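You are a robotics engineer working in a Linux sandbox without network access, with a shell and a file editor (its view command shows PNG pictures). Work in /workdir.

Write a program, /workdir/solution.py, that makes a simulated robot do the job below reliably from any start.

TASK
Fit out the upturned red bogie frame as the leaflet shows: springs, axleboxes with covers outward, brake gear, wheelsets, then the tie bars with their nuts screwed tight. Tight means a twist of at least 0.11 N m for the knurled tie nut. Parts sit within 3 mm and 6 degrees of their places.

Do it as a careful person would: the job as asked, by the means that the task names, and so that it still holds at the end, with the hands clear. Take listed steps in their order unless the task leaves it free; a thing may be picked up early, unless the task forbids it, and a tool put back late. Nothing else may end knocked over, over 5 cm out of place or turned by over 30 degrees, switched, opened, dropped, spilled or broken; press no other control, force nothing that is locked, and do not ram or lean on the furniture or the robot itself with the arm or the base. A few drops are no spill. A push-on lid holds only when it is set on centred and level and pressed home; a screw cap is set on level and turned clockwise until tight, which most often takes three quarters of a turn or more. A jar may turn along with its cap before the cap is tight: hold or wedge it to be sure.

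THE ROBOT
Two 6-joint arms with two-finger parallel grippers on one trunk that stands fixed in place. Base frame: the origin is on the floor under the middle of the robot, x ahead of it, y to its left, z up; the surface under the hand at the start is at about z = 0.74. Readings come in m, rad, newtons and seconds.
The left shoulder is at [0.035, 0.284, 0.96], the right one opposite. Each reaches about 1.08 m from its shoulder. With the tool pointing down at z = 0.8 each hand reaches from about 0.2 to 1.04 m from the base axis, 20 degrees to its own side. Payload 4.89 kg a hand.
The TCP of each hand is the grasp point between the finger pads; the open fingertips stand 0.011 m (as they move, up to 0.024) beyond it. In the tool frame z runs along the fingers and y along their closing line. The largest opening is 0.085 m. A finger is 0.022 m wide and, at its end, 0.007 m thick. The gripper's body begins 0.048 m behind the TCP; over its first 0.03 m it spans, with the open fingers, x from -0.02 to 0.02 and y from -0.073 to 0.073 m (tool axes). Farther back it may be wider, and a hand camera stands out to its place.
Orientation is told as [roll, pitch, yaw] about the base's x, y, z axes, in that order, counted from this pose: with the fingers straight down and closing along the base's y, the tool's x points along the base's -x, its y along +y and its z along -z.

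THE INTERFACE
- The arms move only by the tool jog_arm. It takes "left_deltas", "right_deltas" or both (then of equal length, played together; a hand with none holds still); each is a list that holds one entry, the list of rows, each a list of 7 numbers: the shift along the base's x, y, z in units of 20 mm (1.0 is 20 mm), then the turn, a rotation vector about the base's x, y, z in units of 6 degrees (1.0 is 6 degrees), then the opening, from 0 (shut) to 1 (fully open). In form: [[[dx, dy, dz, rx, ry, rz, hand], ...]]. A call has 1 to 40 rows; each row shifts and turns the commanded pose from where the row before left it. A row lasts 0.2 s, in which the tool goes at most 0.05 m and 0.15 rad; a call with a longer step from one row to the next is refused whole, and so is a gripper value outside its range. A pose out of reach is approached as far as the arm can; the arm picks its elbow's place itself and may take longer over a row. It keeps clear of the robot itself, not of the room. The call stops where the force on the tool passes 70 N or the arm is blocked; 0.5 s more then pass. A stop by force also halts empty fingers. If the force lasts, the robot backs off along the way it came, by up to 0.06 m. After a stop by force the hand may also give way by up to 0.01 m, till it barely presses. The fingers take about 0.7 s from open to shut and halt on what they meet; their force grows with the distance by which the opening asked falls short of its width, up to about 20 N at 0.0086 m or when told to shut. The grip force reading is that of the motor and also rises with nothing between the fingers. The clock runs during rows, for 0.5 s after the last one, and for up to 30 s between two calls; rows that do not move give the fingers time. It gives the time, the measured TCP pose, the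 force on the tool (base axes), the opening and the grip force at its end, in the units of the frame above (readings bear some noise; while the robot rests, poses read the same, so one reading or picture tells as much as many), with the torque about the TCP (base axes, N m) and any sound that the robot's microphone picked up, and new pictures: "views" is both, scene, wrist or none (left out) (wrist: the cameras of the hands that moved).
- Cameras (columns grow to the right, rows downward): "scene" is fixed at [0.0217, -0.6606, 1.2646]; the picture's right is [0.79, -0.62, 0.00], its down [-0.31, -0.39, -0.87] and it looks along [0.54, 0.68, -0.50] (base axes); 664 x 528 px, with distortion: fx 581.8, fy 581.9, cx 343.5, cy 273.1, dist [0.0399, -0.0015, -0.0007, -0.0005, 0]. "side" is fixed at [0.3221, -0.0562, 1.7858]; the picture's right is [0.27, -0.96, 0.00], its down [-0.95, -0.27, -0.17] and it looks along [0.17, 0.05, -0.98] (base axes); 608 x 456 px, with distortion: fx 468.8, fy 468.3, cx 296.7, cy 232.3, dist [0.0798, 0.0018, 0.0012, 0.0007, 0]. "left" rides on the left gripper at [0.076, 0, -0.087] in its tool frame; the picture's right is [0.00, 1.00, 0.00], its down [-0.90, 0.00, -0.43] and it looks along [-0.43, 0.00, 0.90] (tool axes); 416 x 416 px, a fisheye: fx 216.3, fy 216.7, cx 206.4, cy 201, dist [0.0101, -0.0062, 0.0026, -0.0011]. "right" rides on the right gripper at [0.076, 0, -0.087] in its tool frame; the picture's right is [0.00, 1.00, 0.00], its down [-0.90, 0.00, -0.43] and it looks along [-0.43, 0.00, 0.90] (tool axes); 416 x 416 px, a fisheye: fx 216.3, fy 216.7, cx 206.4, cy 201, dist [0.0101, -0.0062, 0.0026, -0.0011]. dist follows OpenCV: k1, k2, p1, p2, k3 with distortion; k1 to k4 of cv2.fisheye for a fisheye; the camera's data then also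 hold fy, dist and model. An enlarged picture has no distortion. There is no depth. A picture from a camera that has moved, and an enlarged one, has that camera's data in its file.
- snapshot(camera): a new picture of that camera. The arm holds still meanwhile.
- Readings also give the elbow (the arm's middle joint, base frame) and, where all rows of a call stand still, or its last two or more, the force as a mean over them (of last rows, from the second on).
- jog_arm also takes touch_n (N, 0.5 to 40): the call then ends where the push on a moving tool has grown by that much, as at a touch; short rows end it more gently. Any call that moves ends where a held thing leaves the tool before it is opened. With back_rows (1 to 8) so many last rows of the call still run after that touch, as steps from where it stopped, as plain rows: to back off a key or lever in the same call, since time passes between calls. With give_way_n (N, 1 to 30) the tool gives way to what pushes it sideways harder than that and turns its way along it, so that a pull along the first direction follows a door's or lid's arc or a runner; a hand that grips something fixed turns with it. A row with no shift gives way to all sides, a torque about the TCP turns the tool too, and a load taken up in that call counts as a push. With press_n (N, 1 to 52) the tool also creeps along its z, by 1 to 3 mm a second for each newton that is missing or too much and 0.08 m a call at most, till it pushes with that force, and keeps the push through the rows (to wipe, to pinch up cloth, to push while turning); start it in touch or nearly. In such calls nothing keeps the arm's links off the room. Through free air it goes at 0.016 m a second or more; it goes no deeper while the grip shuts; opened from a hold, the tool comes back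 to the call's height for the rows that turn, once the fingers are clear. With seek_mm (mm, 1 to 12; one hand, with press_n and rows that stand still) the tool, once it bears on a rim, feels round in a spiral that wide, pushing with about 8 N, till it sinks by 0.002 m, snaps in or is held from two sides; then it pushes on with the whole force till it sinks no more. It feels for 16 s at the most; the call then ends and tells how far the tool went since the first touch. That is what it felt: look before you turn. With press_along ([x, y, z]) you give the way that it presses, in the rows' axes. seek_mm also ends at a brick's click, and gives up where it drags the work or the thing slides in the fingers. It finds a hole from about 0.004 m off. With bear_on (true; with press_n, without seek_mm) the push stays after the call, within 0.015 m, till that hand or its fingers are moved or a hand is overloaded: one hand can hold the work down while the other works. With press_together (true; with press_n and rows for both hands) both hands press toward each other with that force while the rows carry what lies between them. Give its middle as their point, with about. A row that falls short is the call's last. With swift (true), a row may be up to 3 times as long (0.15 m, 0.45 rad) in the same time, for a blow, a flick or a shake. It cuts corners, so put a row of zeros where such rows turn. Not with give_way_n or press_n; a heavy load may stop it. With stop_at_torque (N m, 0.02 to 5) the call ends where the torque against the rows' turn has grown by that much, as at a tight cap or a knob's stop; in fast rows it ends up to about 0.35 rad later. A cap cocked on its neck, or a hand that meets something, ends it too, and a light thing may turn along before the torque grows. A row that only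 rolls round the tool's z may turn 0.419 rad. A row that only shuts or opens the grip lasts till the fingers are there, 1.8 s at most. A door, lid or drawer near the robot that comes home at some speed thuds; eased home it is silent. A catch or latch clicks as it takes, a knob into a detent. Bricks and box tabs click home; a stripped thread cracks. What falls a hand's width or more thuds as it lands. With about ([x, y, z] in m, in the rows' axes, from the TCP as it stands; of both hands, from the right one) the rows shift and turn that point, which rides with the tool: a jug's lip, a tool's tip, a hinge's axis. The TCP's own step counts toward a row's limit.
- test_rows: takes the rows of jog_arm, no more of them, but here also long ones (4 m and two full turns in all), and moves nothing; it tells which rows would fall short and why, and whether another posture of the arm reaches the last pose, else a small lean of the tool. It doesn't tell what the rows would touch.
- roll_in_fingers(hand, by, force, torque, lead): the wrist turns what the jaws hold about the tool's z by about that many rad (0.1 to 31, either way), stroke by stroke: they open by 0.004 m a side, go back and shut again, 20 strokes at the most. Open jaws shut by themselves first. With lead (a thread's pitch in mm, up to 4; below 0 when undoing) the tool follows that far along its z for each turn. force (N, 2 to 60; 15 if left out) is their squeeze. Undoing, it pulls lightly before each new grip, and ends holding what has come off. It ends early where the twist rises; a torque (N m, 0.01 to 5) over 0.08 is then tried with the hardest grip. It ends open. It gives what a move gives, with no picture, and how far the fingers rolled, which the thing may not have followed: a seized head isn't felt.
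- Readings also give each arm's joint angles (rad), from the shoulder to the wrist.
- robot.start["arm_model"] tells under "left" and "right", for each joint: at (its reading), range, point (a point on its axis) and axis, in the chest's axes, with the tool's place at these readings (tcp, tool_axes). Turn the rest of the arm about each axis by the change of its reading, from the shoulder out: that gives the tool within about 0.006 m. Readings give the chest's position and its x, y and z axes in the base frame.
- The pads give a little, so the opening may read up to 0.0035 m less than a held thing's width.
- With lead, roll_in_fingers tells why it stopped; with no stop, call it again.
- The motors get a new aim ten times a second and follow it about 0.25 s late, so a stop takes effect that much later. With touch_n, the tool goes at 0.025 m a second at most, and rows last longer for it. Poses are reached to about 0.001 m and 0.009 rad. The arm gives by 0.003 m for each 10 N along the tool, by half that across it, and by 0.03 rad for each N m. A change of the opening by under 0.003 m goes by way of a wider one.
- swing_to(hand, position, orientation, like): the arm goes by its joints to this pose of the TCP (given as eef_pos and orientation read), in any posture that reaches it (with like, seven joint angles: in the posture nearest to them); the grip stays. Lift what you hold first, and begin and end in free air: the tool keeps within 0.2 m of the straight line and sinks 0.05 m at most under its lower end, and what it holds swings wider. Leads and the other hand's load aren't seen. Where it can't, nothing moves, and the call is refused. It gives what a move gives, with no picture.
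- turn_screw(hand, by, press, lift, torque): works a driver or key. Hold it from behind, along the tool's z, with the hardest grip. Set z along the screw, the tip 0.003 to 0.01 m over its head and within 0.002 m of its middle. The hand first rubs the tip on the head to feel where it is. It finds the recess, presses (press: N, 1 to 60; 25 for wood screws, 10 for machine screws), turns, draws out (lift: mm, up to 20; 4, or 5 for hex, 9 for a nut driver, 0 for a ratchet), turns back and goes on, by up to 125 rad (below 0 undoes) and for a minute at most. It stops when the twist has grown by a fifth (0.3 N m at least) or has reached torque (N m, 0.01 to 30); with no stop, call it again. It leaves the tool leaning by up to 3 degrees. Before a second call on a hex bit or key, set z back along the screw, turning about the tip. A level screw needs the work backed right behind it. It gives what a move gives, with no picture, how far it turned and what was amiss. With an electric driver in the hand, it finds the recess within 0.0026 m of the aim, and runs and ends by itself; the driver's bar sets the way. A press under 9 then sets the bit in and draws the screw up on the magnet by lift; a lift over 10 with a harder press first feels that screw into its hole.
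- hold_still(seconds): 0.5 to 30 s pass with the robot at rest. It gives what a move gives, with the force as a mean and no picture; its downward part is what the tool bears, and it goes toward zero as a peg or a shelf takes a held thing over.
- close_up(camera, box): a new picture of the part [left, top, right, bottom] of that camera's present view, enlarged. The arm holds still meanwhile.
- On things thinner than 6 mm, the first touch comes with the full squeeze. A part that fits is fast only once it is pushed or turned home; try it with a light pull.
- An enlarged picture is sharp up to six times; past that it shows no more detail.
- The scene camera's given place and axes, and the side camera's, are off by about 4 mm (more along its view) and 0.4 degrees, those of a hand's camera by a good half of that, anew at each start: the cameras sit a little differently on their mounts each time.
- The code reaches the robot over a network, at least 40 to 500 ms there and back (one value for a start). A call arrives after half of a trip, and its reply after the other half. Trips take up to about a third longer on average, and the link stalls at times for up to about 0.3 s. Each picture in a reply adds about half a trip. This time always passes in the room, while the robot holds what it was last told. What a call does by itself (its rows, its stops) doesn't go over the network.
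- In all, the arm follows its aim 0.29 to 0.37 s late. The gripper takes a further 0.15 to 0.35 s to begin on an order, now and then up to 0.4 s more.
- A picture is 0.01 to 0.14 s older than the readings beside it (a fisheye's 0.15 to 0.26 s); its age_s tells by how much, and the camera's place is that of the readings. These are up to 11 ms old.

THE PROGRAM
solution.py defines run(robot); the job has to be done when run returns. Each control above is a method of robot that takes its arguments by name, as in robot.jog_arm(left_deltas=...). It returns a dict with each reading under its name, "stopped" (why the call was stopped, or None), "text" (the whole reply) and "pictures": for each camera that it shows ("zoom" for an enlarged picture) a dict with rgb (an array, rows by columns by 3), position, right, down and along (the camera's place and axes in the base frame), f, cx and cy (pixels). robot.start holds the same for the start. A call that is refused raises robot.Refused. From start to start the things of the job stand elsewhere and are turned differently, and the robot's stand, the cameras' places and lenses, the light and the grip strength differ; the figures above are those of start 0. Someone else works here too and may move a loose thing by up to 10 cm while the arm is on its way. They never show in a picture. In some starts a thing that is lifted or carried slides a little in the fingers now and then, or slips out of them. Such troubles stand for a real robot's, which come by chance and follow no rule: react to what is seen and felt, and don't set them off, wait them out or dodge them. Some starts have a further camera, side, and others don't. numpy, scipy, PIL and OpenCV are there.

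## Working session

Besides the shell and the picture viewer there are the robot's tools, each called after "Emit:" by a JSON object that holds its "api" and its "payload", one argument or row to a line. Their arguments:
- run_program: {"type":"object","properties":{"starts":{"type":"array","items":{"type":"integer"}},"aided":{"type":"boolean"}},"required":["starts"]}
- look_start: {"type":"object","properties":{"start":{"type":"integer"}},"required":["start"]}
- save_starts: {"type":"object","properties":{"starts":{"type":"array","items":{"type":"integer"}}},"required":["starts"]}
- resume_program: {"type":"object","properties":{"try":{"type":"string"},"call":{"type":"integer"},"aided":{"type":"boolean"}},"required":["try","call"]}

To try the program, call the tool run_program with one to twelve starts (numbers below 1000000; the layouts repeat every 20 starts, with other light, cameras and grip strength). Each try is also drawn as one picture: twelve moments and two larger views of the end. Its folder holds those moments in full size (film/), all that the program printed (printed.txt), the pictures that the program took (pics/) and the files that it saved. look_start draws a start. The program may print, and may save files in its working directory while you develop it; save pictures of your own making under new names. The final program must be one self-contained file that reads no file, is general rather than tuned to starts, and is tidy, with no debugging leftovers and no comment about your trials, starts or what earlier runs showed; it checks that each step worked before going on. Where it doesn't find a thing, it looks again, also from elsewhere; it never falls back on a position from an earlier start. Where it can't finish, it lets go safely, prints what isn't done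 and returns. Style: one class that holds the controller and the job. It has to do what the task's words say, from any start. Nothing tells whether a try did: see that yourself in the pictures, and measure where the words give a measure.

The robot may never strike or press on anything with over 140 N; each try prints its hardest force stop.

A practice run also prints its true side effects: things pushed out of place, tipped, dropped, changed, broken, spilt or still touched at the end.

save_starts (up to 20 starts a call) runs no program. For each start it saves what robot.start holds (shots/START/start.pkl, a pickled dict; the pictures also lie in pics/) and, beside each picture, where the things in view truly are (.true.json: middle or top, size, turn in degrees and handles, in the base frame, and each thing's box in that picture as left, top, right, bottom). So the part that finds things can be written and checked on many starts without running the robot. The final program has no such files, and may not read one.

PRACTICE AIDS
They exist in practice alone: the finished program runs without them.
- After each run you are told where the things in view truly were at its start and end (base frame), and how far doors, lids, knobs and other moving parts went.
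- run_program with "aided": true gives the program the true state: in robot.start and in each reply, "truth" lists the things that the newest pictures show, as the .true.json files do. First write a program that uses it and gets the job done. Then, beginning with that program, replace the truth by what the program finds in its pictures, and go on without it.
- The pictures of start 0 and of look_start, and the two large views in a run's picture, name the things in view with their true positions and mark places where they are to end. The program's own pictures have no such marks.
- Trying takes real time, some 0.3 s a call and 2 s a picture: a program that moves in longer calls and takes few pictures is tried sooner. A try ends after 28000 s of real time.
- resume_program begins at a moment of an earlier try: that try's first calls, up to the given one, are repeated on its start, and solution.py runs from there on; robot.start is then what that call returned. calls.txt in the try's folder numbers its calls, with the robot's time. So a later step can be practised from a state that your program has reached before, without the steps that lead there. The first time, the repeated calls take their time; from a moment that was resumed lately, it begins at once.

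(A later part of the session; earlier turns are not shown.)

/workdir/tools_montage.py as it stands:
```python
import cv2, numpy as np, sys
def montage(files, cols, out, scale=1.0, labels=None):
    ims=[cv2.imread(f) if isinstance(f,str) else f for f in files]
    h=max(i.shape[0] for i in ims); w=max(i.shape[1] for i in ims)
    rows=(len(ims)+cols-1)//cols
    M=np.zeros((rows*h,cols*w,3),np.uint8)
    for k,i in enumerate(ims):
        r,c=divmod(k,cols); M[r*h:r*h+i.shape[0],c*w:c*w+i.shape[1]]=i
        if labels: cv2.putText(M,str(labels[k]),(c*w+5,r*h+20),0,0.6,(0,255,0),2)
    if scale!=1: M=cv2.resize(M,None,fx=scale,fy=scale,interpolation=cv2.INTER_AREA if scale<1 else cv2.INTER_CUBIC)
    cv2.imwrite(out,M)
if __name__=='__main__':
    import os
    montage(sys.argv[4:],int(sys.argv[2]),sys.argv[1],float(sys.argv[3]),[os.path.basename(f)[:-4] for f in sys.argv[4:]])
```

Emit:
{"api": "run_program", "payload": {
  "starts": [100,101,102,103,104,105,106,107,108,109,110,111],
  "aided": false
}}

```text
start 100: the program ran to its end; ended at 2216 s after 756 calls; force stops 0; side effects: none; picture: runs/017_start100/film.png
truly, at the start (base frame, m): bogie frame middle [0.505, 0.0, 0.791], turned -90.0 degrees; yellow coil spring middle [0.554, -0.337, 0.758], turned 161.0 degrees; bronze axlebox middle [0.746, -0.249, 0.75], turned 103.0 degrees; yellow coil spring middle [0.762, -0.003, 0.749], turned 3.0 degrees; bronze axlebox middle [0.71, -0.154, 0.759], turned 162.0 degrees; yellow coil spring middle [0.524, -0.246, 0.758], turned 13.0 degrees; bronze axlebox middle [0.643, -0.161, 0.759], turned 37.0 degrees; yellow coil spring middle [0.552, -0.388, 0.758], turned 41.0 degrees; bronze axlebox middle [0.495, -0.319, 0.759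], turned 58.0 degrees; wheelset middle [0.5, 0.314, 0.78], turned -90.0 degrees; tie bar middle [0.642, 0.0, 0.757], turned -90.0 degrees; blue brake beam middle [0.677, 0.186, 0.761], turned -69.0 degrees; wheelset middle [0.5, 0.214, 0.78], turned -90.0 degrees; tie bar middle [0.688, 0.0, 0.757], turned -90.0 degrees; blue brake beam middle [0.7, 0.308, 0.761], turned 141.0 degrees; brass brake link middle [0.39, -0.266, 0.754], turned 27.0 degrees
truly, at the end (base frame, m): bogie frame middle [0.505, 0.0, 0.791], turned -90.0 degrees; yellow coil spring middle [0.568, 0.056, 0.784], turned -112.0 degrees; bronze axlebox middle [0.439, 0.056, 0.803], turned -90.0 degrees; yellow coil spring middle [0.441, 0.056, 0.784], turned 63.0 degrees; bronze axlebox middle [0.44, -0.055, 0.803], turned -90.0 degrees; yellow coil spring middle [0.44, -0.055, 0.784], turned -78.0 degrees; bronze axlebox middle [0.57, -0.055, 0.803], turned 90.0 degrees; yellow coil spring middle [0.569, -0.054, 0.784], turned -35.0 degrees; bronze axlebox middle [0.571, 0.056, 0.803], turned 90.0 degrees; wheelset middle [0.505, 0.055, 0.808], turned -90.0 degrees; tie bar middle [0.569, 0.001, 0.823], turned -90.0 degrees; blue brake beam middle [0.505, -0.017, 0.809], turned -90.0 degrees; wheelset middle [0.505, -0.056, 0.808], turned -90.0 degrees; tie bar middle [0.441, 0.001, 0.823], turned -90.0 degrees; blue brake beam middle [0.505, 0.017, 0.809], turned 90.0 degrees; brass brake link middle [0.505, 0.001, 0.814], turned 90.0 degrees
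Trying again: the spring is no longer where it was.

start 101: the program crashed; ended at 91 s after 47 calls; force stops 0; side effects: none; picture: runs/017_start101/film.png
truly, at the start (base frame, m): bogie frame middle [0.563, 0.121, 0.791], turned -84.0 degrees; yellow coil spring middle [0.583, -0.205, 0.758], turned -23.0 degrees; bronze axlebox middle [0.552, -0.293, 0.759], turned -45.0 degrees; yellow coil spring middle [0.713, -0.093, 0.758], turned -105.0 degrees; bronze axlebox middle [0.738, -0.265, 0.759], turned 20.0 degrees; yellow coil spring middle [0.437, -0.34, 0.749], turned 127.0 degrees; bronze axlebox middle [0.475, -0.153, 0.759], turned -33.0 degrees; yellow coil spring middle [0.615, -0.27, 0.758], turned 132.0 degrees; bronze axlebox middle [0.472, -0.297, 0.759], turned -6.0 degrees; wheelset middle [0.55, 0.414, 0.78], turned -90.0 degrees; tie bar middle [0.692, 0.1, 0.757], turned -90.0 degrees; blue brake beam middle [0.764, 0.249, 0.761], turned 33.0 degrees; wheelset middle [0.55, 0.314, 0.78], turned -90.0 degrees; tie bar middle [0.783, -0.017, 0.754], turned 99.0 degrees; blue brake beam middle [0.742, 0.427, 0.761], turned -92.0 degrees; brass brake link middle [0.745, -0.219, 0.754], turned 162.0 degrees
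truly, at the end (base frame, m): bogie frame middle [0.563, 0.121, 0.791], turned -84.0 degrees; yellow coil spring middle [0.583, -0.205, 0.758], turned -23.0 degrees; bronze axlebox middle [0.552, -0.293, 0.759], turned -45.0 degrees; yellow coil spring middle [0.713, -0.093, 0.758], turned -105.0 degrees; bronze axlebox middle [0.738, -0.265, 0.759], turned 20.0 degrees; yellow coil spring middle [0.437, -0.34, 0.749], turned 127.0 degrees; bronze axlebox middle [0.475, -0.153, 0.759], turned -33.0 degrees; yellow coil spring middle [0.615, -0.27, 0.758], turned 132.0 degrees; bronze axlebox middle [0.472, -0.297, 0.759], turned -6.0 degrees; wheelset middle [0.55, 0.414, 0.78], turned -90.0 degrees; tie bar middle [0.692, 0.1, 0.757], turned -90.0 degrees; blue brake beam middle [0.764, 0.249, 0.761], turned 33.0 degrees; wheelset middle [0.55, 0.314, 0.78], turned -90.0 degrees; tie bar middle [0.783, -0.017, 0.754], turned 99.0 degrees; blue brake beam middle [0.742, 0.427, 0.761], turned -92.0 degrees; brass brake link middle [0.745, -0.219, 0.754], turned 162.0 degrees
Traceback (most recent call last):
  File "solution.py", line 1304, in run
    BogieFitter(robot).run()
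    ~~~~~~~~~~~~~~~~~~~~~~^^
  File "solution.py", line 1288, in run
    self.survey()
    ~~~~~~~~~~~^^
  File "solution.py", line 859, in survey
    self.scan(views, thorough=lap > 0)
    ~~~~~~~~~^^^^^^^^^^^^^^^^^^^^^^^^^
  File "solution.py", line 946, in scan
    match = self.identify(point, kinds, near, None, thorough)
  File "solution.py", line 911, in identify
    for score, T in sweep(kind.body, ground, poses, views, self.things(), span, kind.step)[:most]]
                    ~~~~~^^^^^^^^^^^^^^^^^^^^^^^^^^^^^^^^^^^^^^^^^^^^^^^^^^^^^^^^^^^^^^^^^
  File "solution.py", line 390, in sweep
    found.append((score.max(), ground @ pose(places[score.argmax()]) @ stance))
                  ^^^^^^^^^
AttributeError: 'int' object has no attribute 'max'

start 102: the program ran to its end; ended at 1867 s after 743 calls; force stops 0; side effects: none; picture: runs/017_start102/film.png
truly, at the start (base frame, m): bogie frame middle [0.655, -0.05, 0.791], turned -90.0 degrees; yellow coil spring middle [0.834, -0.293, 0.758], turned 11.0 degrees; bronze axlebox middle [0.837, -0.145, 0.759], turned -19.0 degrees; yellow coil spring middle [0.699, -0.423, 0.758], turned 113.0 degrees; bronze axlebox middle [0.802, -0.47, 0.75], turned -180.0 degrees; yellow coil spring middle [0.856, -0.234, 0.758], turned 19.0 degrees; bronze axlebox middle [0.68, -0.387, 0.759], turned -6.0 degrees; yellow coil spring middle [0.59, -0.258, 0.758], turned -167.0 degrees; bronze axlebox middle [0.772, -0.024, 0.759], turned 161.0 degrees; wheelset middle [0.65, 0.264, 0.78], turned -90.0 degrees; tie bar middle [0.851, 0.035, 0.757], turned 90.0 degrees; blue brake beam middle [0.704, 0.357, 0.76], turned -63.0 degrees; wheelset middle [0.65, 0.164, 0.78], turned -90.0 degrees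; tie bar middle [0.541, -0.147, 0.757], turned -93.0 degrees; blue brake beam middle [0.794, 0.063, 0.761], turned -157.0 degrees; brass brake link middle [0.63, -0.235, 0.754], turned -60.0 degrees
truly, at the end (base frame, m): bogie frame middle [0.655, -0.05, 0.791], turned -90.0 degrees; yellow coil spring middle [0.591, -0.106, 0.784], turned 102.0 degrees; bronze axlebox middle [0.59, -0.105, 0.803], turned -90.0 degrees; yellow coil spring middle [0.592, 0.005, 0.784], turned 32.0 degrees; bronze axlebox middle [0.589, 0.005, 0.803], turned -90.0 degrees; yellow coil spring middle [0.719, -0.106, 0.784], turned 103.0 degrees; bronze axlebox middle [0.721, 0.004, 0.803], turned 90.0 degrees; yellow coil spring middle [0.719, 0.004, 0.784], turned -74.0 degrees; bronze axlebox middle [0.721, -0.106, 0.803], turned 90.0 degrees; wheelset middle [0.656, 0.004, 0.808], turned -90.0 degrees; tie bar middle [0.719, -0.049, 0.823], turned 90.0 degrees; blue brake beam middle [0.655, -0.033, 0.809], turned 90.0 degrees; wheelset middle [0.655, -0.106, 0.808], turned -90.0 degrees; tie bar middle [0.592, -0.05, 0.823], turned -90.0 degrees; blue brake beam middle [0.655, -0.068, 0.809], turned -90.0 degrees; brass brake link middle [0.655, -0.051, 0.814], turned -90.0 degrees
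Trying again: the spring is no longer where it was.

start 103: the program ran to its end; ended at 2211 s after 885 calls; force stops 0; side effects: none; picture: runs/017_start103/film.png
truly, at the start (base frame, m): bogie frame middle [0.455, 0.1, 0.791], turned -90.0 degrees; yellow coil spring middle [0.346, -0.138, 0.758], turned 66.0 degrees; bronze axlebox middle [0.429, -0.181, 0.759], turned 103.0 degrees; yellow coil spring middle [0.496, -0.284, 0.758], turned 131.0 degrees; bronze axlebox middle [0.674, -0.064, 0.756], turned -20.0 degrees; yellow coil spring middle [0.554, -0.298, 0.758], turned 26.0 degrees; bronze axlebox middle [0.448, -0.131, 0.759], turned 148.0 degrees; yellow coil spring middle [0.575, -0.058, 0.758], turned -34.0 degrees; bronze axlebox middle [0.37, -0.267, 0.759], turned -108.0 degrees; wheelset middle [0.45, 0.414, 0.78], turned -90.0 degrees; tie bar middle [0.592, 0.1, 0.757], turned -90.0 degrees; blue brake beam middle [0.573, 0.453, 0.761], turned -177.0 degrees; wheelset middle [0.45, 0.314, 0.78], turned -90.0 degrees; tie bar middle [0.638, 0.1, 0.757], turned -90.0 degrees; blue brake beam middle [0.635, 0.383, 0.761], turned 167.0 degrees; brass brake link middle [0.572, -0.247, 0.754], turned 171.0 degrees
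truly, at the end (base frame, m): bogie frame middle [0.455, 0.1, 0.791], turned -90.0 degrees; yellow coil spring middle [0.519, 0.156, 0.784], turned 113.0 degrees; bronze axlebox middle [0.52, 0.156, 0.803], turned 90.0 degrees; yellow coil spring middle [0.519, 0.046, 0.784], turned -143.0 degrees; bronze axlebox middle [0.521, 0.046, 0.803], turned 90.0 degrees; yellow coil spring middle [0.391, 0.156, 0.784], turned 112.0 degrees; bronze axlebox middle [0.39, 0.046, 0.803], turned -90.0 degrees; yellow coil spring middle [0.391, 0.046, 0.784], turned 23.0 degrees; bronze axlebox middle [0.389, 0.156, 0.803], turned -90.0 degrees; wheelset middle [0.455, 0.156, 0.808], turned -90.0 degrees; tie bar middle [0.519, 0.101, 0.823], turned -90.0 degrees; blue brake beam middle [0.455, 0.083, 0.809], turned -90.0 degrees; wheelset middle [0.456, 0.045, 0.808], turned -90.0 degrees; tie bar middle [0.392, 0.1, 0.823], turned -90.0 degrees; blue brake beam middle [0.455, 0.118, 0.809], turned 90.0 degrees; brass brake link middle [0.455, 0.1, 0.814], turned 90.0 degrees
Trying again: the axlebox is no longer where it was.
Trying again: the brake link slipped out.
Trying again: the nut slipped out.
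Trying again: the nut slipped out.

start 104: the program ran to its end; ended at 2224 s after 921 calls; force stops 0; side effects: none; picture: runs/017_start104/film.png
truly, at the start (base frame, m): bogie frame middle [0.605, 0.05, 0.791], turned -90.0 degrees; yellow coil spring middle [0.577, -0.152, 0.758], turned -54.0 degrees; bronze axlebox middle [0.637, -0.292, 0.759], turned -99.0 degrees; yellow coil spring middle [0.486, -0.3, 0.758], turned -61.0 degrees; bronze axlebox middle [0.504, -0.145, 0.759], turned 135.0 degrees; yellow coil spring middle [0.492, -0.195, 0.758], turned 112.0 degrees; bronze axlebox middle [0.69, -0.359, 0.756], turned 23.0 degrees; yellow coil spring middle [0.716, -0.138, 0.758], turned 33.0 degrees; bronze axlebox middle [0.515, -0.366, 0.755], turned -117.0 degrees; wheelset middle [0.6, 0.364, 0.78], turned -90.0 degrees; tie bar middle [0.749, 0.098, 0.757], turned -92.0 degrees; blue brake beam middle [0.714, 0.305, 0.761], turned 0.0 degrees; wheelset middle [0.6, 0.264, 0.78], turned -90.0 degrees; tie bar middle [0.841, 0.284, 0.748], turned -86.0 degrees; blue brake beam middle [0.762, 0.305, 0.761], turned 0.0 degrees; brass brake link middle [0.799, -0.104, 0.754], turned -156.0 degrees
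truly, at the end (base frame, m): bogie frame middle [0.605, 0.05, 0.791], turned -90.0 degrees; yellow coil spring middle [0.668, 0.105, 0.784], turned 13.0 degrees; bronze axlebox middle [0.54, -0.005, 0.803], turned -90.0 degrees; yellow coil spring middle [0.669, -0.006, 0.784], turned 24.0 degrees; bronze axlebox middle [0.671, -0.005, 0.803], turned 90.0 degrees; yellow coil spring middle [0.54, -0.005, 0.784], turned -171.0 degrees; bronze axlebox middle [0.54, 0.105, 0.803], turned -90.0 degrees; yellow coil spring middle [0.541, 0.105, 0.784], turned 114.0 degrees; bronze axlebox middle [0.671, 0.105, 0.803], turned 90.0 degrees; wheelset middle [0.606, 0.104, 0.808], turned -90.0 degrees; tie bar middle [0.669, 0.05, 0.823], turned -90.0 degrees; blue brake beam middle [0.605, 0.032, 0.809], turned -90.0 degrees; wheelset middle [0.606, -0.006, 0.808], turned -90.0 degrees; tie bar middle [0.541, 0.049, 0.823], turned -90.0 degrees; blue brake beam middle [0.605, 0.067, 0.809], turned 90.0 degrees; brass brake link middle [0.605, 0.049, 0.814], turned -90.0 degrees
Trying again: the spring is no longer where it was.
Trying again: the axlebox doesn't go into its place.

start 105: the program ran to its end; ended at 1840 s after 706 calls; force stops 0; side effects: none; picture: runs/017_start105/film.png
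truly, at the start (base frame, m): bogie frame middle [0.555, -0.05, 0.791], turned -90.0 degrees; yellow coil spring middle [0.58, -0.401, 0.758], turned 103.0 degrees; bronze axlebox middle [0.517, -0.493, 0.75], turned 166.0 degrees; yellow coil spring middle [0.498, -0.443, 0.758], turned 136.0 degrees; bronze axlebox middle [0.419, -0.33, 0.75], turned 89.0 degrees; yellow coil spring middle [0.717, -0.234, 0.758], turned 156.0 degrees; bronze axlebox middle [0.542, -0.332, 0.759], turned 82.0 degrees; yellow coil spring middle [0.721, -0.43, 0.758], turned 101.0 degrees; bronze axlebox middle [0.443, -0.232, 0.759], turned 12.0 degrees; wheelset middle [0.55, 0.264, 0.78], turned -90.0 degrees; tie bar middle [0.692, -0.05, 0.757], turned -90.0 degrees; blue brake beam middle [0.532, 0.329, 0.761], turned -99.0 degrees; wheelset middle [0.55, 0.164, 0.78], turned -90.0 degrees; tie bar middle [0.738, -0.05, 0.757], turned -90.0 degrees; blue brake beam middle [0.758, 0.104, 0.761], turned 74.0 degrees; brass brake link middle [0.439, -0.114, 0.754], turned 121.0 degrees
truly, at the end (base frame, m): bogie frame middle [0.555, -0.05, 0.791], turned -90.0 degrees; yellow coil spring middle [0.62, -0.105, 0.784], turned 31.0 degrees; bronze axlebox middle [0.49, 0.005, 0.803], turned -90.0 degrees; yellow coil spring middle [0.62, 0.004, 0.784], turned 68.0 degrees; bronze axlebox middle [0.621, 0.005, 0.803], turned 90.0 degrees; yellow coil spring middle [0.491, -0.106, 0.784], turned -114.0 degrees; bronze axlebox middle [0.49, -0.105, 0.803], turned -90.0 degrees; yellow coil spring middle [0.491, 0.005, 0.784], turned 23.0 degrees; bronze axlebox middle [0.621, -0.106, 0.803], turned 90.0 degrees; wheelset middle [0.556, 0.004, 0.808], turned -90.0 degrees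; tie bar middle [0.619, -0.05, 0.823], turned -90.0 degrees; blue brake beam middle [0.555, -0.033, 0.809], turned 90.0 degrees; wheelset middle [0.556, -0.106, 0.808], turned -90.0 degrees; tie bar middle [0.491, -0.051, 0.823], turned -90.0 degrees; blue brake beam middle [0.555, -0.068, 0.809], turned -90.0 degrees; brass brake link middle [0.556, -0.05, 0.814], turned 90.0 degrees

start 106: the program ran to its end; ended at 2077 s after 848 calls; force stops 0; side effects: none; picture: runs/017_start106/film.png
truly, at the start (base frame, m): bogie frame middle [0.555, -0.05, 0.791], turned -90.0 degrees; yellow coil spring middle [0.418, -0.26, 0.749], turned -157.0 degrees; bronze axlebox middle [0.745, -0.37, 0.759], turned -129.0 degrees; yellow coil spring middle [0.446, 0.034, 0.758], turned -87.0 degrees; bronze axlebox middle [0.648, -0.419, 0.759], turned 139.0 degrees; yellow coil spring middle [0.416, -0.009, 0.749], turned -128.0 degrees; bronze axlebox middle [0.671, -0.353, 0.759], turned 178.0 degrees; yellow coil spring middle [0.42, -0.388, 0.749], turned 116.0 degrees; bronze axlebox middle [0.588, -0.26, 0.759], turned -77.0 degrees; wheelset middle [0.55, 0.264, 0.78], turned -90.0 degrees; tie bar middle [0.673, -0.017, 0.757], turned -93.0 degrees; blue brake beam middle [0.65, 0.24, 0.761], turned -173.0 degrees; wheelset middle [0.55, 0.164, 0.78], turned -90.0 degrees; tie bar middle [0.726, -0.082, 0.757], turned 88.0 degrees; blue brake beam middle [0.725, 0.233, 0.761], turned 17.0 degrees; brass brake link middle [0.678, -0.178, 0.754], turned -54.0 degrees
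truly, at the end (base frame, m): bogie frame middle [0.555, -0.05, 0.791], turned -90.0 degrees; yellow coil spring middle [0.492, 0.004, 0.784], turned 112.0 degrees; bronze axlebox middle [0.49, 0.005, 0.803], turned -90.0 degrees; yellow coil spring middle [0.492, -0.105, 0.784], turned -158.0 degrees; bronze axlebox middle [0.621, 0.005, 0.803], turned 90.0 degrees; yellow coil spring middle [0.62, 0.005, 0.784], turned 159.0 degrees; bronze axlebox middle [0.49, -0.106, 0.803], turned -90.0 degrees; yellow coil spring middle [0.62, -0.105, 0.784], turned 23.0 degrees; bronze axlebox middle [0.621, -0.106, 0.803], turned 90.0 degrees; wheelset middle [0.556, 0.005, 0.808], turned -90.0 degrees; tie bar middle [0.619, -0.05, 0.823], turned -90.0 degrees; blue brake beam middle [0.556, -0.068, 0.809], turned -90.0 degrees; wheelset middle [0.556, -0.106, 0.808], turned -90.0 degrees; tie bar middle [0.492, -0.051, 0.823], turned 90.0 degrees; blue brake beam middle [0.555, -0.033, 0.809], turned 90.0 degrees; brass brake link middle [0.556, -0.05, 0.814], turned -90.0 degrees

start 107: the program ran to its end; ended at 2283 s after 791 calls; force stops 0; side effects: none; picture: runs/017_start107/film.png
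truly, at the start (base frame, m): bogie frame middle [0.622, 0.034, 0.791], turned -107.0 degrees; yellow coil spring middle [0.82, -0.368, 0.749], turned -30.0 degrees; bronze axlebox middle [0.6, -0.339, 0.759], turned -140.0 degrees; yellow coil spring middle [0.779, -0.37, 0.749], turned -84.0 degrees; bronze axlebox middle [0.878, -0.237, 0.755], turned -118.0 degrees; yellow coil spring middle [0.551, -0.364, 0.749], turned -3.0 degrees; bronze axlebox middle [0.644, -0.278, 0.759], turned 131.0 degrees; yellow coil spring middle [0.595, -0.24, 0.758], turned -74.0 degrees; bronze axlebox middle [0.529, -0.27, 0.757], turned -44.0 degrees; wheelset middle [0.65, 0.364, 0.78], turned -90.0 degrees; tie bar middle [0.792, 0.05, 0.757], turned -90.0 degrees; blue brake beam middle [0.524, 0.27, 0.758], turned -168.0 degrees; wheelset middle [0.65, 0.264, 0.78], turned -90.0 degrees; tie bar middle [0.838, 0.05, 0.757], turned -90.0 degrees; blue brake beam middle [0.655, 0.44, 0.761], turned -88.0 degrees; brass brake link middle [0.717, -0.227, 0.754], turned 101.0 degrees
truly, at the end (base frame, m): bogie frame middle [0.622, 0.034, 0.791], turned -107.0 degrees; yellow coil spring middle [0.578, 0.105, 0.784], turned -41.0 degrees; bronze axlebox middle [0.669, -0.038, 0.803], turned 73.0 degrees; yellow coil spring middle [0.667, -0.038, 0.784], turned -115.0 degrees; bronze axlebox middle [0.575, 0.106, 0.803], turned -107.0 degrees; yellow coil spring middle [0.7, 0.067, 0.784], turned -21.0 degrees; bronze axlebox middle [0.543, 0.001, 0.803], turned -107.0 degrees; yellow coil spring middle [0.544, 0.001, 0.784], turned -10.0 degrees; bronze axlebox middle [0.701, 0.067, 0.803], turned 73.0 degrees; wheelset middle [0.638, 0.086, 0.808], turned -107.0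 degrees; tie bar middle [0.683, 0.016, 0.823], turned -107.0 degrees; blue brake beam middle [0.617, 0.018, 0.809], turned -107.0 degrees; wheelset middle [0.606, -0.019, 0.808], turned -107.0 degrees; tie bar middle [0.561, 0.054, 0.823], turned -107.0 degrees; blue brake beam middle [0.627, 0.051, 0.809], turned 73.0 degrees; brass brake link middle [0.622, 0.034, 0.814], turned 73.0 degrees
Trying again: the tie bar is no longer where it was.

start 108: the program ran to its end; ended at 2006 s after 808 calls; force stops 0; side effects: none; picture: runs/017_start108/film.png
truly, at the start (base frame, m): bogie frame middle [0.555, 0.0, 0.791], turned -90.0 degrees; yellow coil spring middle [0.783, -0.158, 0.749], turned -25.0 degrees; bronze axlebox middle [0.436, 0.097, 0.759], turned -54.0 degrees; yellow coil spring middle [0.418, -0.322, 0.746], turned -91.0 degrees; bronze axlebox middle [0.73, -0.162, 0.759], turned 109.0 degrees; yellow coil spring middle [0.658, -0.115, 0.758], turned -75.0 degrees; bronze axlebox middle [0.543, -0.369, 0.759], turned 108.0 degrees; yellow coil spring middle [0.42, -0.187, 0.749], turned -39.0 degrees; bronze axlebox middle [0.429, -0.09, 0.757], turned -125.0 degrees; wheelset middle [0.55, 0.314, 0.78], turned -90.0 degrees; tie bar middle [0.692, 0.0, 0.757], turned -90.0 degrees; blue brake beam middle [0.676, 0.357, 0.761], turned 174.0 degrees; wheelset middle [0.55, 0.214, 0.78], turned -90.0 degrees; tie bar middle [0.738, 0.0, 0.757], turned -90.0 degrees; blue brake beam middle [0.768, 0.281, 0.761], turned -127.0 degrees; brass brake link middle [0.822, -0.296, 0.745], turned 7.0 degrees
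truly, at the end (base frame, m): bogie frame middle [0.555, 0.0, 0.791], turned -90.0 degrees; yellow coil spring middle [0.491, 0.056, 0.784], turned 69.0 degrees; bronze axlebox middle [0.621, -0.055, 0.803], turned 90.0 degrees; yellow coil spring middle [0.619, -0.055, 0.784], turned 21.0 degrees; bronze axlebox middle [0.62, 0.055, 0.803], turned 90.0 degrees; yellow coil spring middle [0.491, -0.055, 0.784], turned 9.0 degrees; bronze axlebox middle [0.489, 0.055, 0.803], turned -90.0 degrees; yellow coil spring middle [0.619, 0.055, 0.784], turned 47.0 degrees; bronze axlebox middle [0.49, -0.055, 0.803], turned -90.0 degrees; wheelset middle [0.556, 0.055, 0.808], turned -90.0 degrees; tie bar middle [0.619, 0.001, 0.823], turned -90.0 degrees; blue brake beam middle [0.555, 0.018, 0.809], turned 90.0 degrees; wheelset middle [0.555, -0.056, 0.808], turned -90.0 degrees; tie bar middle [0.492, 0.0, 0.823], turned -90.0 degrees; blue brake beam middle [0.555, -0.017, 0.809], turned -90.0 degrees; brass brake link middle [0.555, 0.001, 0.814], turned 90.0 degrees

start 109: the program ran to its end; ended at 1854 s after 734 calls; force stops 0; side effects: none; picture: runs/017_start109/film.png
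truly, at the start (base frame, m): bogie frame middle [0.57, -0.03, 0.791], turned 83.0 degrees; yellow coil spring middle [0.476, -0.234, 0.749], turned -26.0 degrees; bronze axlebox middle [0.469, -0.294, 0.754], turned -118.0 degrees; yellow coil spring middle [0.492, -0.427, 0.749], turned -156.0 degrees; bronze axlebox middle [0.791, -0.338, 0.759], turned 54.0 degrees; yellow coil spring middle [0.851, -0.186, 0.749], turned -79.0 degrees; bronze axlebox middle [0.578, -0.385, 0.759], turned 69.0 degrees; yellow coil spring middle [0.617, -0.249, 0.758], turned 130.0 degrees; bronze axlebox middle [0.579, -0.315, 0.759], turned 98.0 degrees; wheelset middle [0.6, 0.314, 0.78], turned -90.0 degrees; tie bar middle [0.742, 0.0, 0.757], turned -90.0 degrees; blue brake beam middle [0.798, 0.143, 0.761], turned 91.0 degrees; wheelset middle [0.6, 0.214, 0.78], turned -90.0 degrees; tie bar middle [0.788, 0.0, 0.757], turned -90.0 degrees; blue brake beam middle [0.734, 0.251, 0.761], turned -23.0 degrees; brass brake link middle [0.777, -0.244, 0.754], turned 21.0 degrees
truly, at the end (base frame, m): bogie frame middle [0.57, -0.03, 0.791], turned 83.0 degrees; yellow coil spring middle [0.641, 0.017, 0.784], turned 60.0 degrees; bronze axlebox middle [0.629, -0.093, 0.803], turned 83.0 degrees; yellow coil spring middle [0.627, -0.092, 0.784], turned -178.0 degrees; bronze axlebox middle [0.513, 0.033, 0.803], turned -98.0 degrees; yellow coil spring middle [0.514, 0.032, 0.784], turned 103.0 degrees; bronze axlebox middle [0.642, 0.016, 0.803], turned 83.0 degrees; yellow coil spring middle [0.5, -0.076, 0.784], turned -147.0 degrees; bronze axlebox middle [0.498, -0.077, 0.803], turned -97.0 degrees; wheelset middle [0.577, 0.024, 0.808], turned -98.0 degrees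; tie bar middle [0.634, -0.037, 0.823], turned -97.0 degrees; blue brake beam middle [0.572, -0.013, 0.809], turned 83.0 degrees; wheelset middle [0.563, -0.085, 0.808], turned -97.0 degrees; tie bar middle [0.506, -0.021, 0.823], turned -98.0 degrees; blue brake beam middle [0.568, -0.048, 0.809], turned -97.0 degrees; brass brake link middle [0.57, -0.031, 0.814], turned 83.0 degrees
Trying again: the spring slipped out.

start 110: the program ran to its end; ended at 6330 s after 1979 calls; force stops 0; side effects: none; picture: runs/017_start110/film.png
truly, at the start (base frame, m): bogie frame middle [0.622, -0.021, 0.791], turned -88.0 degrees; yellow coil spring middle [0.621, -0.432, 0.749], turned 85.0 degrees; bronze axlebox middle [0.652, -0.331, 0.759], turned 59.0 degrees; yellow coil spring middle [0.554, -0.218, 0.758], turned -59.0 degrees; bronze axlebox middle [0.834, -0.166, 0.759], turned -158.0 degrees; yellow coil spring middle [0.86, -0.373, 0.758], turned 2.0 degrees; bronze axlebox middle [0.863, -0.264, 0.759], turned 105.0 degrees; yellow coil spring middle [0.738, -0.321, 0.758], turned -172.0 degrees; bronze axlebox middle [0.776, -0.425, 0.751], turned -24.0 degrees; wheelset middle [0.65, 0.314, 0.78], turned -90.0 degrees; tie bar middle [0.792, 0.0, 0.757], turned -90.0 degrees; blue brake beam middle [0.894, 0.096, 0.748], turned 7.0 degrees; wheelset middle [0.65, 0.214, 0.78], turned -90.0 degrees; tie bar middle [0.838, 0.0, 0.757], turned -90.0 degrees; blue brake beam middle [0.706, 0.405, 0.761], turned -42.0 degrees; brass brake link middle [0.587, -0.389, 0.754], turned -40.0 degrees
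truly, at the end (base frame, m): bogie frame middle [0.622, -0.021, 0.791], turned -88.0 degrees; yellow coil spring middle [0.687, -0.075, 0.784], turned 57.0 degrees; bronze axlebox middle [0.558, -0.078, 0.803], turned -88.0 degrees; yellow coil spring middle [0.56, -0.077, 0.784], turned 24.0 degrees; bronze axlebox middle [0.689, -0.075, 0.803], turned 92.0 degrees; yellow coil spring middle [0.556, 0.031, 0.784], turned -77.0 degrees; bronze axlebox middle [0.686, 0.035, 0.803], turned 92.0 degrees; yellow coil spring middle [0.685, 0.035, 0.784], turned 102.0 degrees; bronze axlebox middle [0.554, 0.032, 0.803], turned -88.0 degrees; wheelset middle [0.65, 0.314, 0.78], turned -90.0 degrees; tie bar middle [0.792, 0.0, 0.757], turned -90.0 degrees; blue brake beam middle [0.698, 0.152, 0.757], turned -122.0 degrees; wheelset middle [0.65, 0.214, 0.78], turned -90.0 degrees; tie bar middle [0.838, 0.0, 0.757], turned -90.0 degrees; blue brake beam middle [0.622, -0.038, 0.809], turned -88.0 degrees; brass brake link middle [0.587, -0.389, 0.754], turned -40.0 degrees
Trying again: the fingers didn't shut squarely on the brake beam.
Trying again: the fingers didn't shut squarely on the brake beam.
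Trying again: the brake beam can't be brought into a grip for fitting.
Trying again: the brake beam can't be brought into a grip for fitting.
Trying again: the brake beam can't be brought into a grip for fitting.
Trying again: the brake beam can't be brought into a grip for fitting.
Trying again: the brake beam can't be brought into a grip for fitting.
Trying again: the brake beam can't be brought into a grip for fitting.
Trying again: the brake beam can't be brought into a grip for fitting.
Trying again: the brake beam can't be brought into a grip for fitting.
Trying again: the brake beam can't be brought into a grip for fitting.
Stopped: a brake beam couldn't be fitted. Not fitted: 1 x brake beam, 1 x brake link, 2 x wheelset, 2 x tie bar, 4 x nut

start 111: the program ran to its end; ended at 1861 s after 723 calls; force stops 0; side effects: none; picture: runs/017_start111/film.png
truly, at the start (base frame, m): bogie frame middle [0.505, 0.1, 0.791], turned -90.0 degrees; yellow coil spring middle [0.432, -0.32, 0.746], turned 177.0 degrees; bronze axlebox middle [0.394, -0.12, 0.759], turned -66.0 degrees; yellow coil spring middle [0.654, -0.249, 0.758], turned 179.0 degrees; bronze axlebox middle [0.681, -0.092, 0.759], turned 67.0 degrees; yellow coil spring middle [0.59, -0.189, 0.758], turned -68.0 degrees; bronze axlebox middle [0.543, -0.189, 0.759], turned -77.0 degrees; yellow coil spring middle [0.669, -0.284, 0.758], turned -29.0 degrees; bronze axlebox middle [0.71, -0.19, 0.759], turned 45.0 degrees; wheelset middle [0.5, 0.414, 0.78], turned -90.0 degrees; tie bar middle [0.73, 0.178, 0.748], turned 87.0 degrees; blue brake beam middle [0.614, 0.355, 0.761], turned 0.0 degrees; wheelset middle [0.5, 0.314, 0.78], turned -90.0 degrees; tie bar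 middle [0.638, 0.129, 0.757], turned 76.0 degrees; blue brake beam middle [0.666, 0.44, 0.761], turned -15.0 degrees; brass brake link middle [0.373, -0.198, 0.751], turned 161.0 degrees
truly, at the end (base frame, m): bogie frame middle [0.505, 0.1, 0.791], turned -90.0 degrees; yellow coil spring middle [0.569, 0.155, 0.784], turned -21.0 degrees; bronze axlebox middle [0.571, 0.045, 0.803], turned 90.0 degrees; yellow coil spring middle [0.569, 0.045, 0.784], turned 114.0 degrees; bronze axlebox middle [0.44, 0.045, 0.803], turned -90.0 degrees; yellow coil spring middle [0.441, 0.046, 0.784], turned 21.0 degrees; bronze axlebox middle [0.571, 0.155, 0.803], turned 90.0 degrees; yellow coil spring middle [0.441, 0.156, 0.784], turned 57.0 degrees; bronze axlebox middle [0.44, 0.155, 0.803], turned -90.0 degrees; wheelset middle [0.505, 0.155, 0.808], turned -90.0 degrees; tie bar middle [0.441, 0.101, 0.823], turned 90.0 degrees; blue brake beam middle [0.505, 0.083, 0.809], turned -90.0 degrees; wheelset middle [0.506, 0.045, 0.808], turned -90.0 degrees; tie bar middle [0.569, 0.101, 0.823], turned 90.0 degrees; blue brake beam middle [0.505, 0.117, 0.809], turned 90.0 degrees; brass brake link middle [0.505, 0.1, 0.814], turned 90.0 degrees
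```

View /workdir/runs/017_start110/film.png

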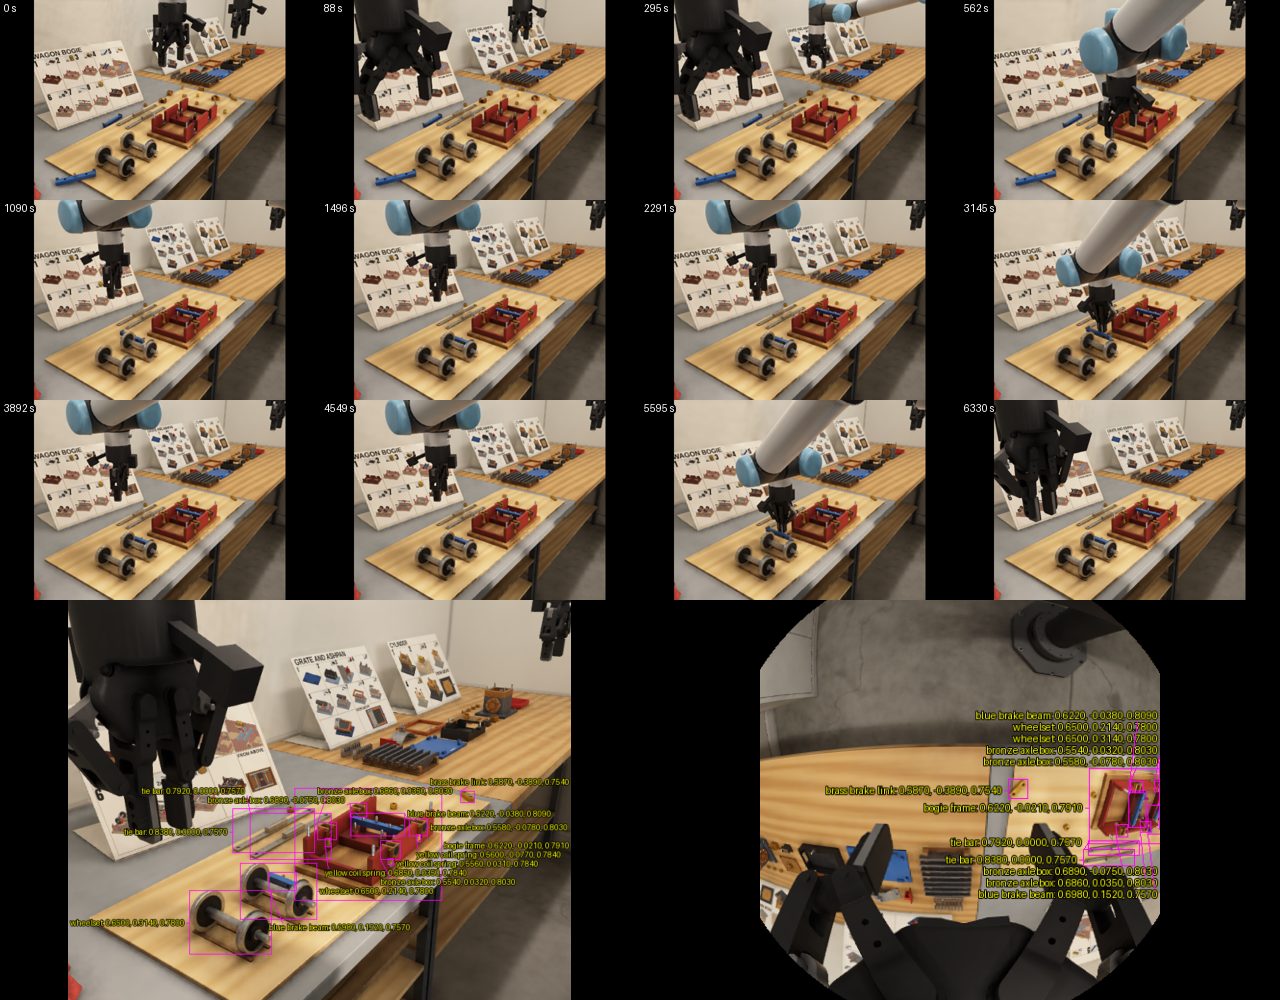

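```bash
cd /workdir; ls runs/017_start110 ; ls runs/017_start110/pics | wc -l; ls runs/017_start110/pics | head -8; ls runs/017_start110/pics | tail -4; head -c 1500 runs/017_start110/calls.txt; echo; cat t17.py; cat dv.py; cat show.py
```

```text
calls.txt
film
film.png
pics
printed.txt
solution.py
610
000_left.json
000_left.png
000_right.json
000_right.png
000_scene.json
000_scene.png
000_side.json
000_side.png
982_zoom.json
982_zoom.png
999_zoom.json
999_zoom.png
1 3.2 s jog_arm
2 7.0 s jog_arm
3 7.2 s close_up
4 14.1 s jog_arm
5 14.3 s close_up
6 17.0 s jog_arm
7 17.1 s close_up
8 21.2 s jog_arm
9 21.4 s close_up
10 25.7 s jog_arm
11 25.8 s close_up
12 28.5 s jog_arm
13 28.7 s close_up
14 32.6 s jog_arm
15 37.2 s jog_arm
16 37.3 s close_up
17 40.1 s jog_arm
18 40.2 s close_up
19 44.5 s jog_arm
20 44.6 s close_up
21 49.0 s jog_arm
22 49.1 s close_up
23 51.8 s jog_arm
24 52.0 s close_up
25 60.4 s jog_arm
26 60.5 s close_up
27 65.0 s jog_arm
28 65.2 s close_up
29 68.0 s jog_arm
30 68.2 s close_up
31 71.1 s jog_arm
32 71.2 s close_up
33 74.2 s jog_arm
34 74.3 s close_up
35 77.0 s jog_arm
36 77.2 s close_up
37 80.1 s jog_arm
38 80.2 s close_up
39 84.3 s jog_arm
40 87.9 s jog_arm
41 88.1 s close_up
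42 91.0 s jog_arm
43 91.1 s close_up
44 93.8 s jog_arm
45 94.0 s close_up
46 96.9 s jog_arm
47 97.0 s close_up
48 129.7 s jog_arm
49 129.9 s close_up
50 134.0 s jog_arm
51 134.1 s close_up
52 137.2 s test_rows
53 139.6 s jog_arm
54 139.7 s close_up
55 141.1 s jog_arm
56 142.1 s jog_arm
57 143.1 s jog_arm
58 145.5 s jog_arm
59 147.2 s jog_arm
60 151.4 s jog_arm
61 151.5 s close_up
62 154.0 s jog_arm
63 157.8 s jog_arm
64 158.8 s jog_arm
65 159.8 s jog_arm
66 160.9 s jog_arm
67 161.9 s jog_arm
68 162.9 s jog_arm
69 163.9 s jog_arm
70 164.9 s jog_arm
71 168.0 s jog_arm
72 169.0 s jog_arm
73 170.8 s jog_arm
74 172.8 s jog_arm
75 176.2 s jog_arm
76 176.4 s close_up
77 180.5 s jog_arm
78 180.6 s close_up
79 184.5 s jog_arm
80 184.6 s close_up
81 188.7
from show import *
def prep(run,*ns):
    V=[get(run,n) for n in ns]; m=offl(V[0]); m.look_round=lambda *a:V; m.wanted=None
    def pick(part,grip): print('   PICK',part.kind.name); grip.arm.load=part; m.forget(part)
    def set_down(arm,T): p=arm.load; p.pose=nudged(T,-DROP*Z); m.loose.append(p); print('   DOWN',(middle_of(p)*1e3).round(),p.pose[:3,2].round(2)); m.lastp=p
    m.pick=pick; m.set_down=set_down; old=m.log; m.log=lambda *a:0 if a[0]==' plan' and a[2] is None and float(a[3][4:])<2 else old(*[str(x).replace('array','').replace('  ',' ') for x in a]); return m,V
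def chain(m,p):
    seat=p.kind.seats[sum(f.kind is p.kind for f in m.fitted)]
    for _ in range(4):
        if m.plan(p,p.kind.holds[:1],m.frame.pose@seat@twins_of(p),.35): return print('   OK')
        m.relocate(p,seat)
if __name__=='__main__':
  for run,*ns in [('012_start49',35,36),('012_start50',76,77),('012_start50',106,107),('012_start46',185,186),('012_start53',176,177)]:
    print(run,ns); m,V=prep(run,*ns); g=min(m.loose,key=lambda p:np.linalg.norm(middle_of(p)-V[0].raw['target'])); chain(m,m.inspect(g))
  m,V=prep('012_start53',183,184); p=m.part_in(NUT,NUT.seats[2]); p.pose=p.pose@overturn(p.body); p.one_way=True; m.relocate(p,NUT.seats[2]); chain(m,p)
# dev helpers: loads src/*.py into one namespace
import glob,pickle,time,os,sys
os.environ.setdefault('OPENBLAS_NUM_THREADS','1')
SRC=''.join(open(_f).read() for _f in sorted(glob.glob('/workdir/src/*.py')))
import linecache; linecache.cache['SRC']=(len(SRC),None,SRC.splitlines(True),'SRC'); exec(compile(SRC,'SRC','exec'))
cv2.setNumThreads(1)
from tools_montage import montage
np.set_printoptions(suppress=True,linewidth=200)
NOHAND=Record(body=fingers(85),pose=pose([0,0,5]))
def tool_of(r,h): return pose(r[h+'_eef_pos'],Rotation.from_euler('xyz',r[h+'_orientation']).as_matrix()@FINGERS_DOWN)
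def load(f,cam=None):
    p=pickle.load(open(f,'rb')); r=p['read']; h=min(('left','right'),key=lambda h:np.linalg.norm(apply(tool_of(r,h),MOUNT[:3,3])-p['position']))
    v=make_view(p,cam or Record(fix=p.get('fix',pose())),[Record(body=fingers(round(r[h+'_finger_gap']/MM)),pose=tool_of(r,h))]); v.hand=v.in_front[0]; v.in_front+=[Record(body={k.name:k for k in KINDS}[l[0]].body,pose=v.hand.pose@l[1]) for l in p.get('state',{}).get('load',[]) if l]; v.read=r; v.name=f; v.h=h; v.raw=p; return v
def fmt(T): return '%s %s'%((T[:3,3]*1000).round(1),np.degrees(change(pose(),T)[1]).round(1))
def overlay(v,items,k=2,gamma=.75,screens=[]):
    im=cv2.resize((255*(v.rgb[...,::-1]/255)**gamma).astype(np.uint8),None,fx=k,fy=k,interpolation=cv2.INTER_CUBIC)
    for s,T in items:
        P,A=edges_in(v,s,T,screens)
        for u in (project(v,apply(T,P))+.5)*k-.5: cv2.circle(im,tuple(int(x) for x in (u*16).round()),10,(0,255,0),-1,cv2.LINE_AA,4)
    return im
# show.py run cols scale n1 n2 ... [-o]: montage of saved views, -o overlays the state
from dev import *
K={k.name:k for k in KINDS}
def get(run,n): return load(glob.glob(f'/workdir/runs/{run}/v{int(n):03d}_*.pkl')[0])
def items(v):
    S=v.raw['state']; it=[(FRAME,S['frame'])]+[(K[n].body,T) for n,T in S['loose']]+[(K[n].body,S['frame']@T) for n,T in S['fitted']]
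    return it+[(K[l[0]].body,v.hand.pose@l[1]) for l in S['load'] if l]
def offl(v):
    m=Dev.__new__(Dev); m.out=sys.stdout; m.t=0; m.arms=[Record(name=n,side=s,shoulder=np.array([.06,.42*s,.96]),parked=n!=v.h,aim=v.hand.pose,tool=v.hand.pose,camera=Record(fix=pose()),load=None) for n,s in(('right',-1),('left',1))]
    m.restore(v.raw['state']); m.park=lambda a:0; m.can_pass=lambda *a:True; return m
if __name__=='__main__':
    a=[x for x in sys.argv[1:] if x!='-o']; ims=[]; run=a[0]; L=[]
    for n in a[3:]:
        if '_' in n: run=n; continue
        v=get(run,n); it=items(v) if '-o' in sys.argv else []; k=max(1,float(a[2]))
        im=overlay(v,[],k)
        for i,(b,T) in enumerate(it):
            P,A=edges_in(v,b,T,[Record(body=c,pose=U) for j,(c,U) in enumerate(it) if j!=i])
            for u in (project(v,apply(T,P))+.5)*k-.5: cv2.circle(im,tuple(int(x) for x in (u*16).round()),8,(0,255,0),-1,cv2.LINE_AA,4)
        ims.append(im); L.append(run[9:]+' '+os.path.basename(v.name)[1:-4])
    montage(ims,int(a[1]),'tmp/a.png',min(1,float(a[2])),L)
```

```bash
cd /workdir && cat runs/017_start110/pics/999_zoom.json; echo; ls runs/017_start110/pics | grep zoom.png | sed 's/_zoom.png//' | sort -n | tr '\n' ' ' | cut -c1-900; echo; cat tools_montage.py; awk '$2>560 && $2<1400 && $4!="jog_arm"{printf "%s:%s:%s ",$1,$2,substr($4,1,1)}' runs/017_start110/calls.txt
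```

```text
{"position": [0.6281, 0.2609, 1.0081], "right": [0.8453, 0.5342, 0.0016], "down": [0.4811, -0.7625, 0.4327], "along": [0.2324, -0.365, -0.9015], "f": 694.2, "cx": 212.8, "cy": 182.8, "age_s": 0.259}
004 007 009 012 014 017 021 023 026 028 031 034 036 039 041 044 046 049 053 055 058 060 063 065 069 077 095 097 100 102 106 114 134 136 138 141 144 150 160 162 164 167 170 179 201 203 205 207 211 216 231 233 236 238 241 254 263 276 278 281 283 285 287 291 299 314 316 319 321 324 326 329 331 335 356 358 361 373 375 378 386 400 402 405 407 412 430 432 435 444 446 448 451 453 455 458 468 469 478 480 482 484 487 500 503 505 507 509 511 521 537 539 549 568 570 580 601 603 613 624 627 637 651 653 663 683 685 687 689 691 693 703 721 724 733 757 759 768 791 793 802 817 819 828 848 851 860 876 878 880 882 884 887 896 909 911 921 942 944 954 971 973 982 999 1001 1010 1023 1025 1035 1055 1057 1059 1061 1063 1065 1075 1088 1090 1099 1111 1113 1123 1137 1139 1148 1163 1165 1174 1187 1189 1199 1223 1225 1227 1229 1231 1233 1242 1261 1263 1273 1286 1288 1297 1313 1315 1325 1338 1340 1349 1362 1364 1374

import cv2, numpy as np, sys
def montage(files, cols, out, scale=1.0, labels=None):
    ims=[cv2.imread(f) if isinstance(f,str) else f for f in files]
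    h=max(i.shape[0] for i in ims); w=max(i.shape[1] for i in ims)
    rows=(len(ims)+cols-1)//cols
    M=np.zeros((rows*h,cols*w,3),np.uint8)
    for k,i in enumerate(ims):
        r,c=divmod(k,cols); M[r*h:r*h+i.shape[0],c*w:c*w+i.shape[1]]=i
        if labels: cv2.putText(M,str(labels[k]),(c*w+5,r*h+20),0,0.6,(0,255,0),2)
    if scale!=1: M=cv2.resize(M,None,fx=scale,fy=scale,interpolation=cv2.INTER_AREA if scale<1 else cv2.INTER_CUBIC)
    cv2.imwrite(out,M)
if __name__=='__main__':
    import os
    montage(sys.argv[4:],int(sys.argv[2]),sys.argv[1],float(sys.argv[3]),[os.path.basename(f)[:-4] for f in sys.argv[4:]])
284:562.1:c 286:566.4:c 289:575.9:c 291:580.2:c 292:584.7:t 293:586.5:t 295:590.3:c 314:624.1:c 316:628.4:c 317:630.0:t 319:634.4:c 330:660.7:c 332:664.9:c 333:666.1:t 335:672.2:c 343:685.4:c 356:705.8:c 358:710.1:c 361:721.1:c 363:725.4:c 364:738.1:t 365:742.9:t 367:748.0:c 384:778.5:c 386:782.8:c 387:786.3:t 389:792.0:c 398:808.6:c 400:812.9:c 402:817.4:c 404:821.6:c 406:826.3:c 408:830.5:c 409:831.7:t 411:839.3:c 421:854.6:c 422:854.9:c 430:869.5:c 432:873.7:c 434:877.3:c 436:881.5:c 437:884.8:t 439:891.0:c 452:911.4:c 454:915.6:c 456:919.8:c 458:924.1:c 460:927.7:c 462:932.0:c 463:940.8:t 464:946.7:t 465:951.7:t 466:958.1:t 467:964.5:t 468:970.7:t 469:990.3:t 471:994.7:c 486:1020.4:c 488:1024.6:c 489:1034.6:t 490:1041.5:t 491:1047.9:t 492:1054.8:t 493:1062.2:t 494:1068.9:t 495:1090.2:t 497:1094.9:c 516:1124.2:c 518:1128.5:c 519:1139.8:t 520:1147.6:t 521:1153.3:t 522:1161.9:t 523:1169.9:t 524:1178.1:t 525:1203.0:t 527:1207.6:c 547:1238.3:c 549:1242.6:c 550:1255.8:t 551:1263.8:t 552:1269.9:t 553:1277.3:t 554:1284.9:t 555:1291.8:t 556:1316.6:t 558:1321.4:c 569:1343.0:c 571:1347.3:c 572:1359.6:t 573:1367.3:t 574:1374.5:t 575:1382.5:t 576:1389.7:t 577:1396.7:t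 
```

```bash
cd /workdir && cat > pz.py <<'E'
# pz.py run cols scale n... : montage of zoom pics of a real run
import sys,cv2,numpy as np
from tools_montage import montage
run=sys.argv[1]; ns=sys.argv[4:]
montage([(255*(cv2.imread(f'runs/{run}/pics/{int(n):03d}_zoom.png')/255)**.8).astype(np.uint8) for n in ns],int(sys.argv[2]),'tmp/a.png',float(sys.argv[3]),ns)
E
python pz.py 017_start110 6 0.55 356 358 361 373 375 378 386 400 402 405 407 412 430 432 435 444 446 448 451 453 455 458 468 469 478 480 482 484 487 500
```

```text
(no output)
```

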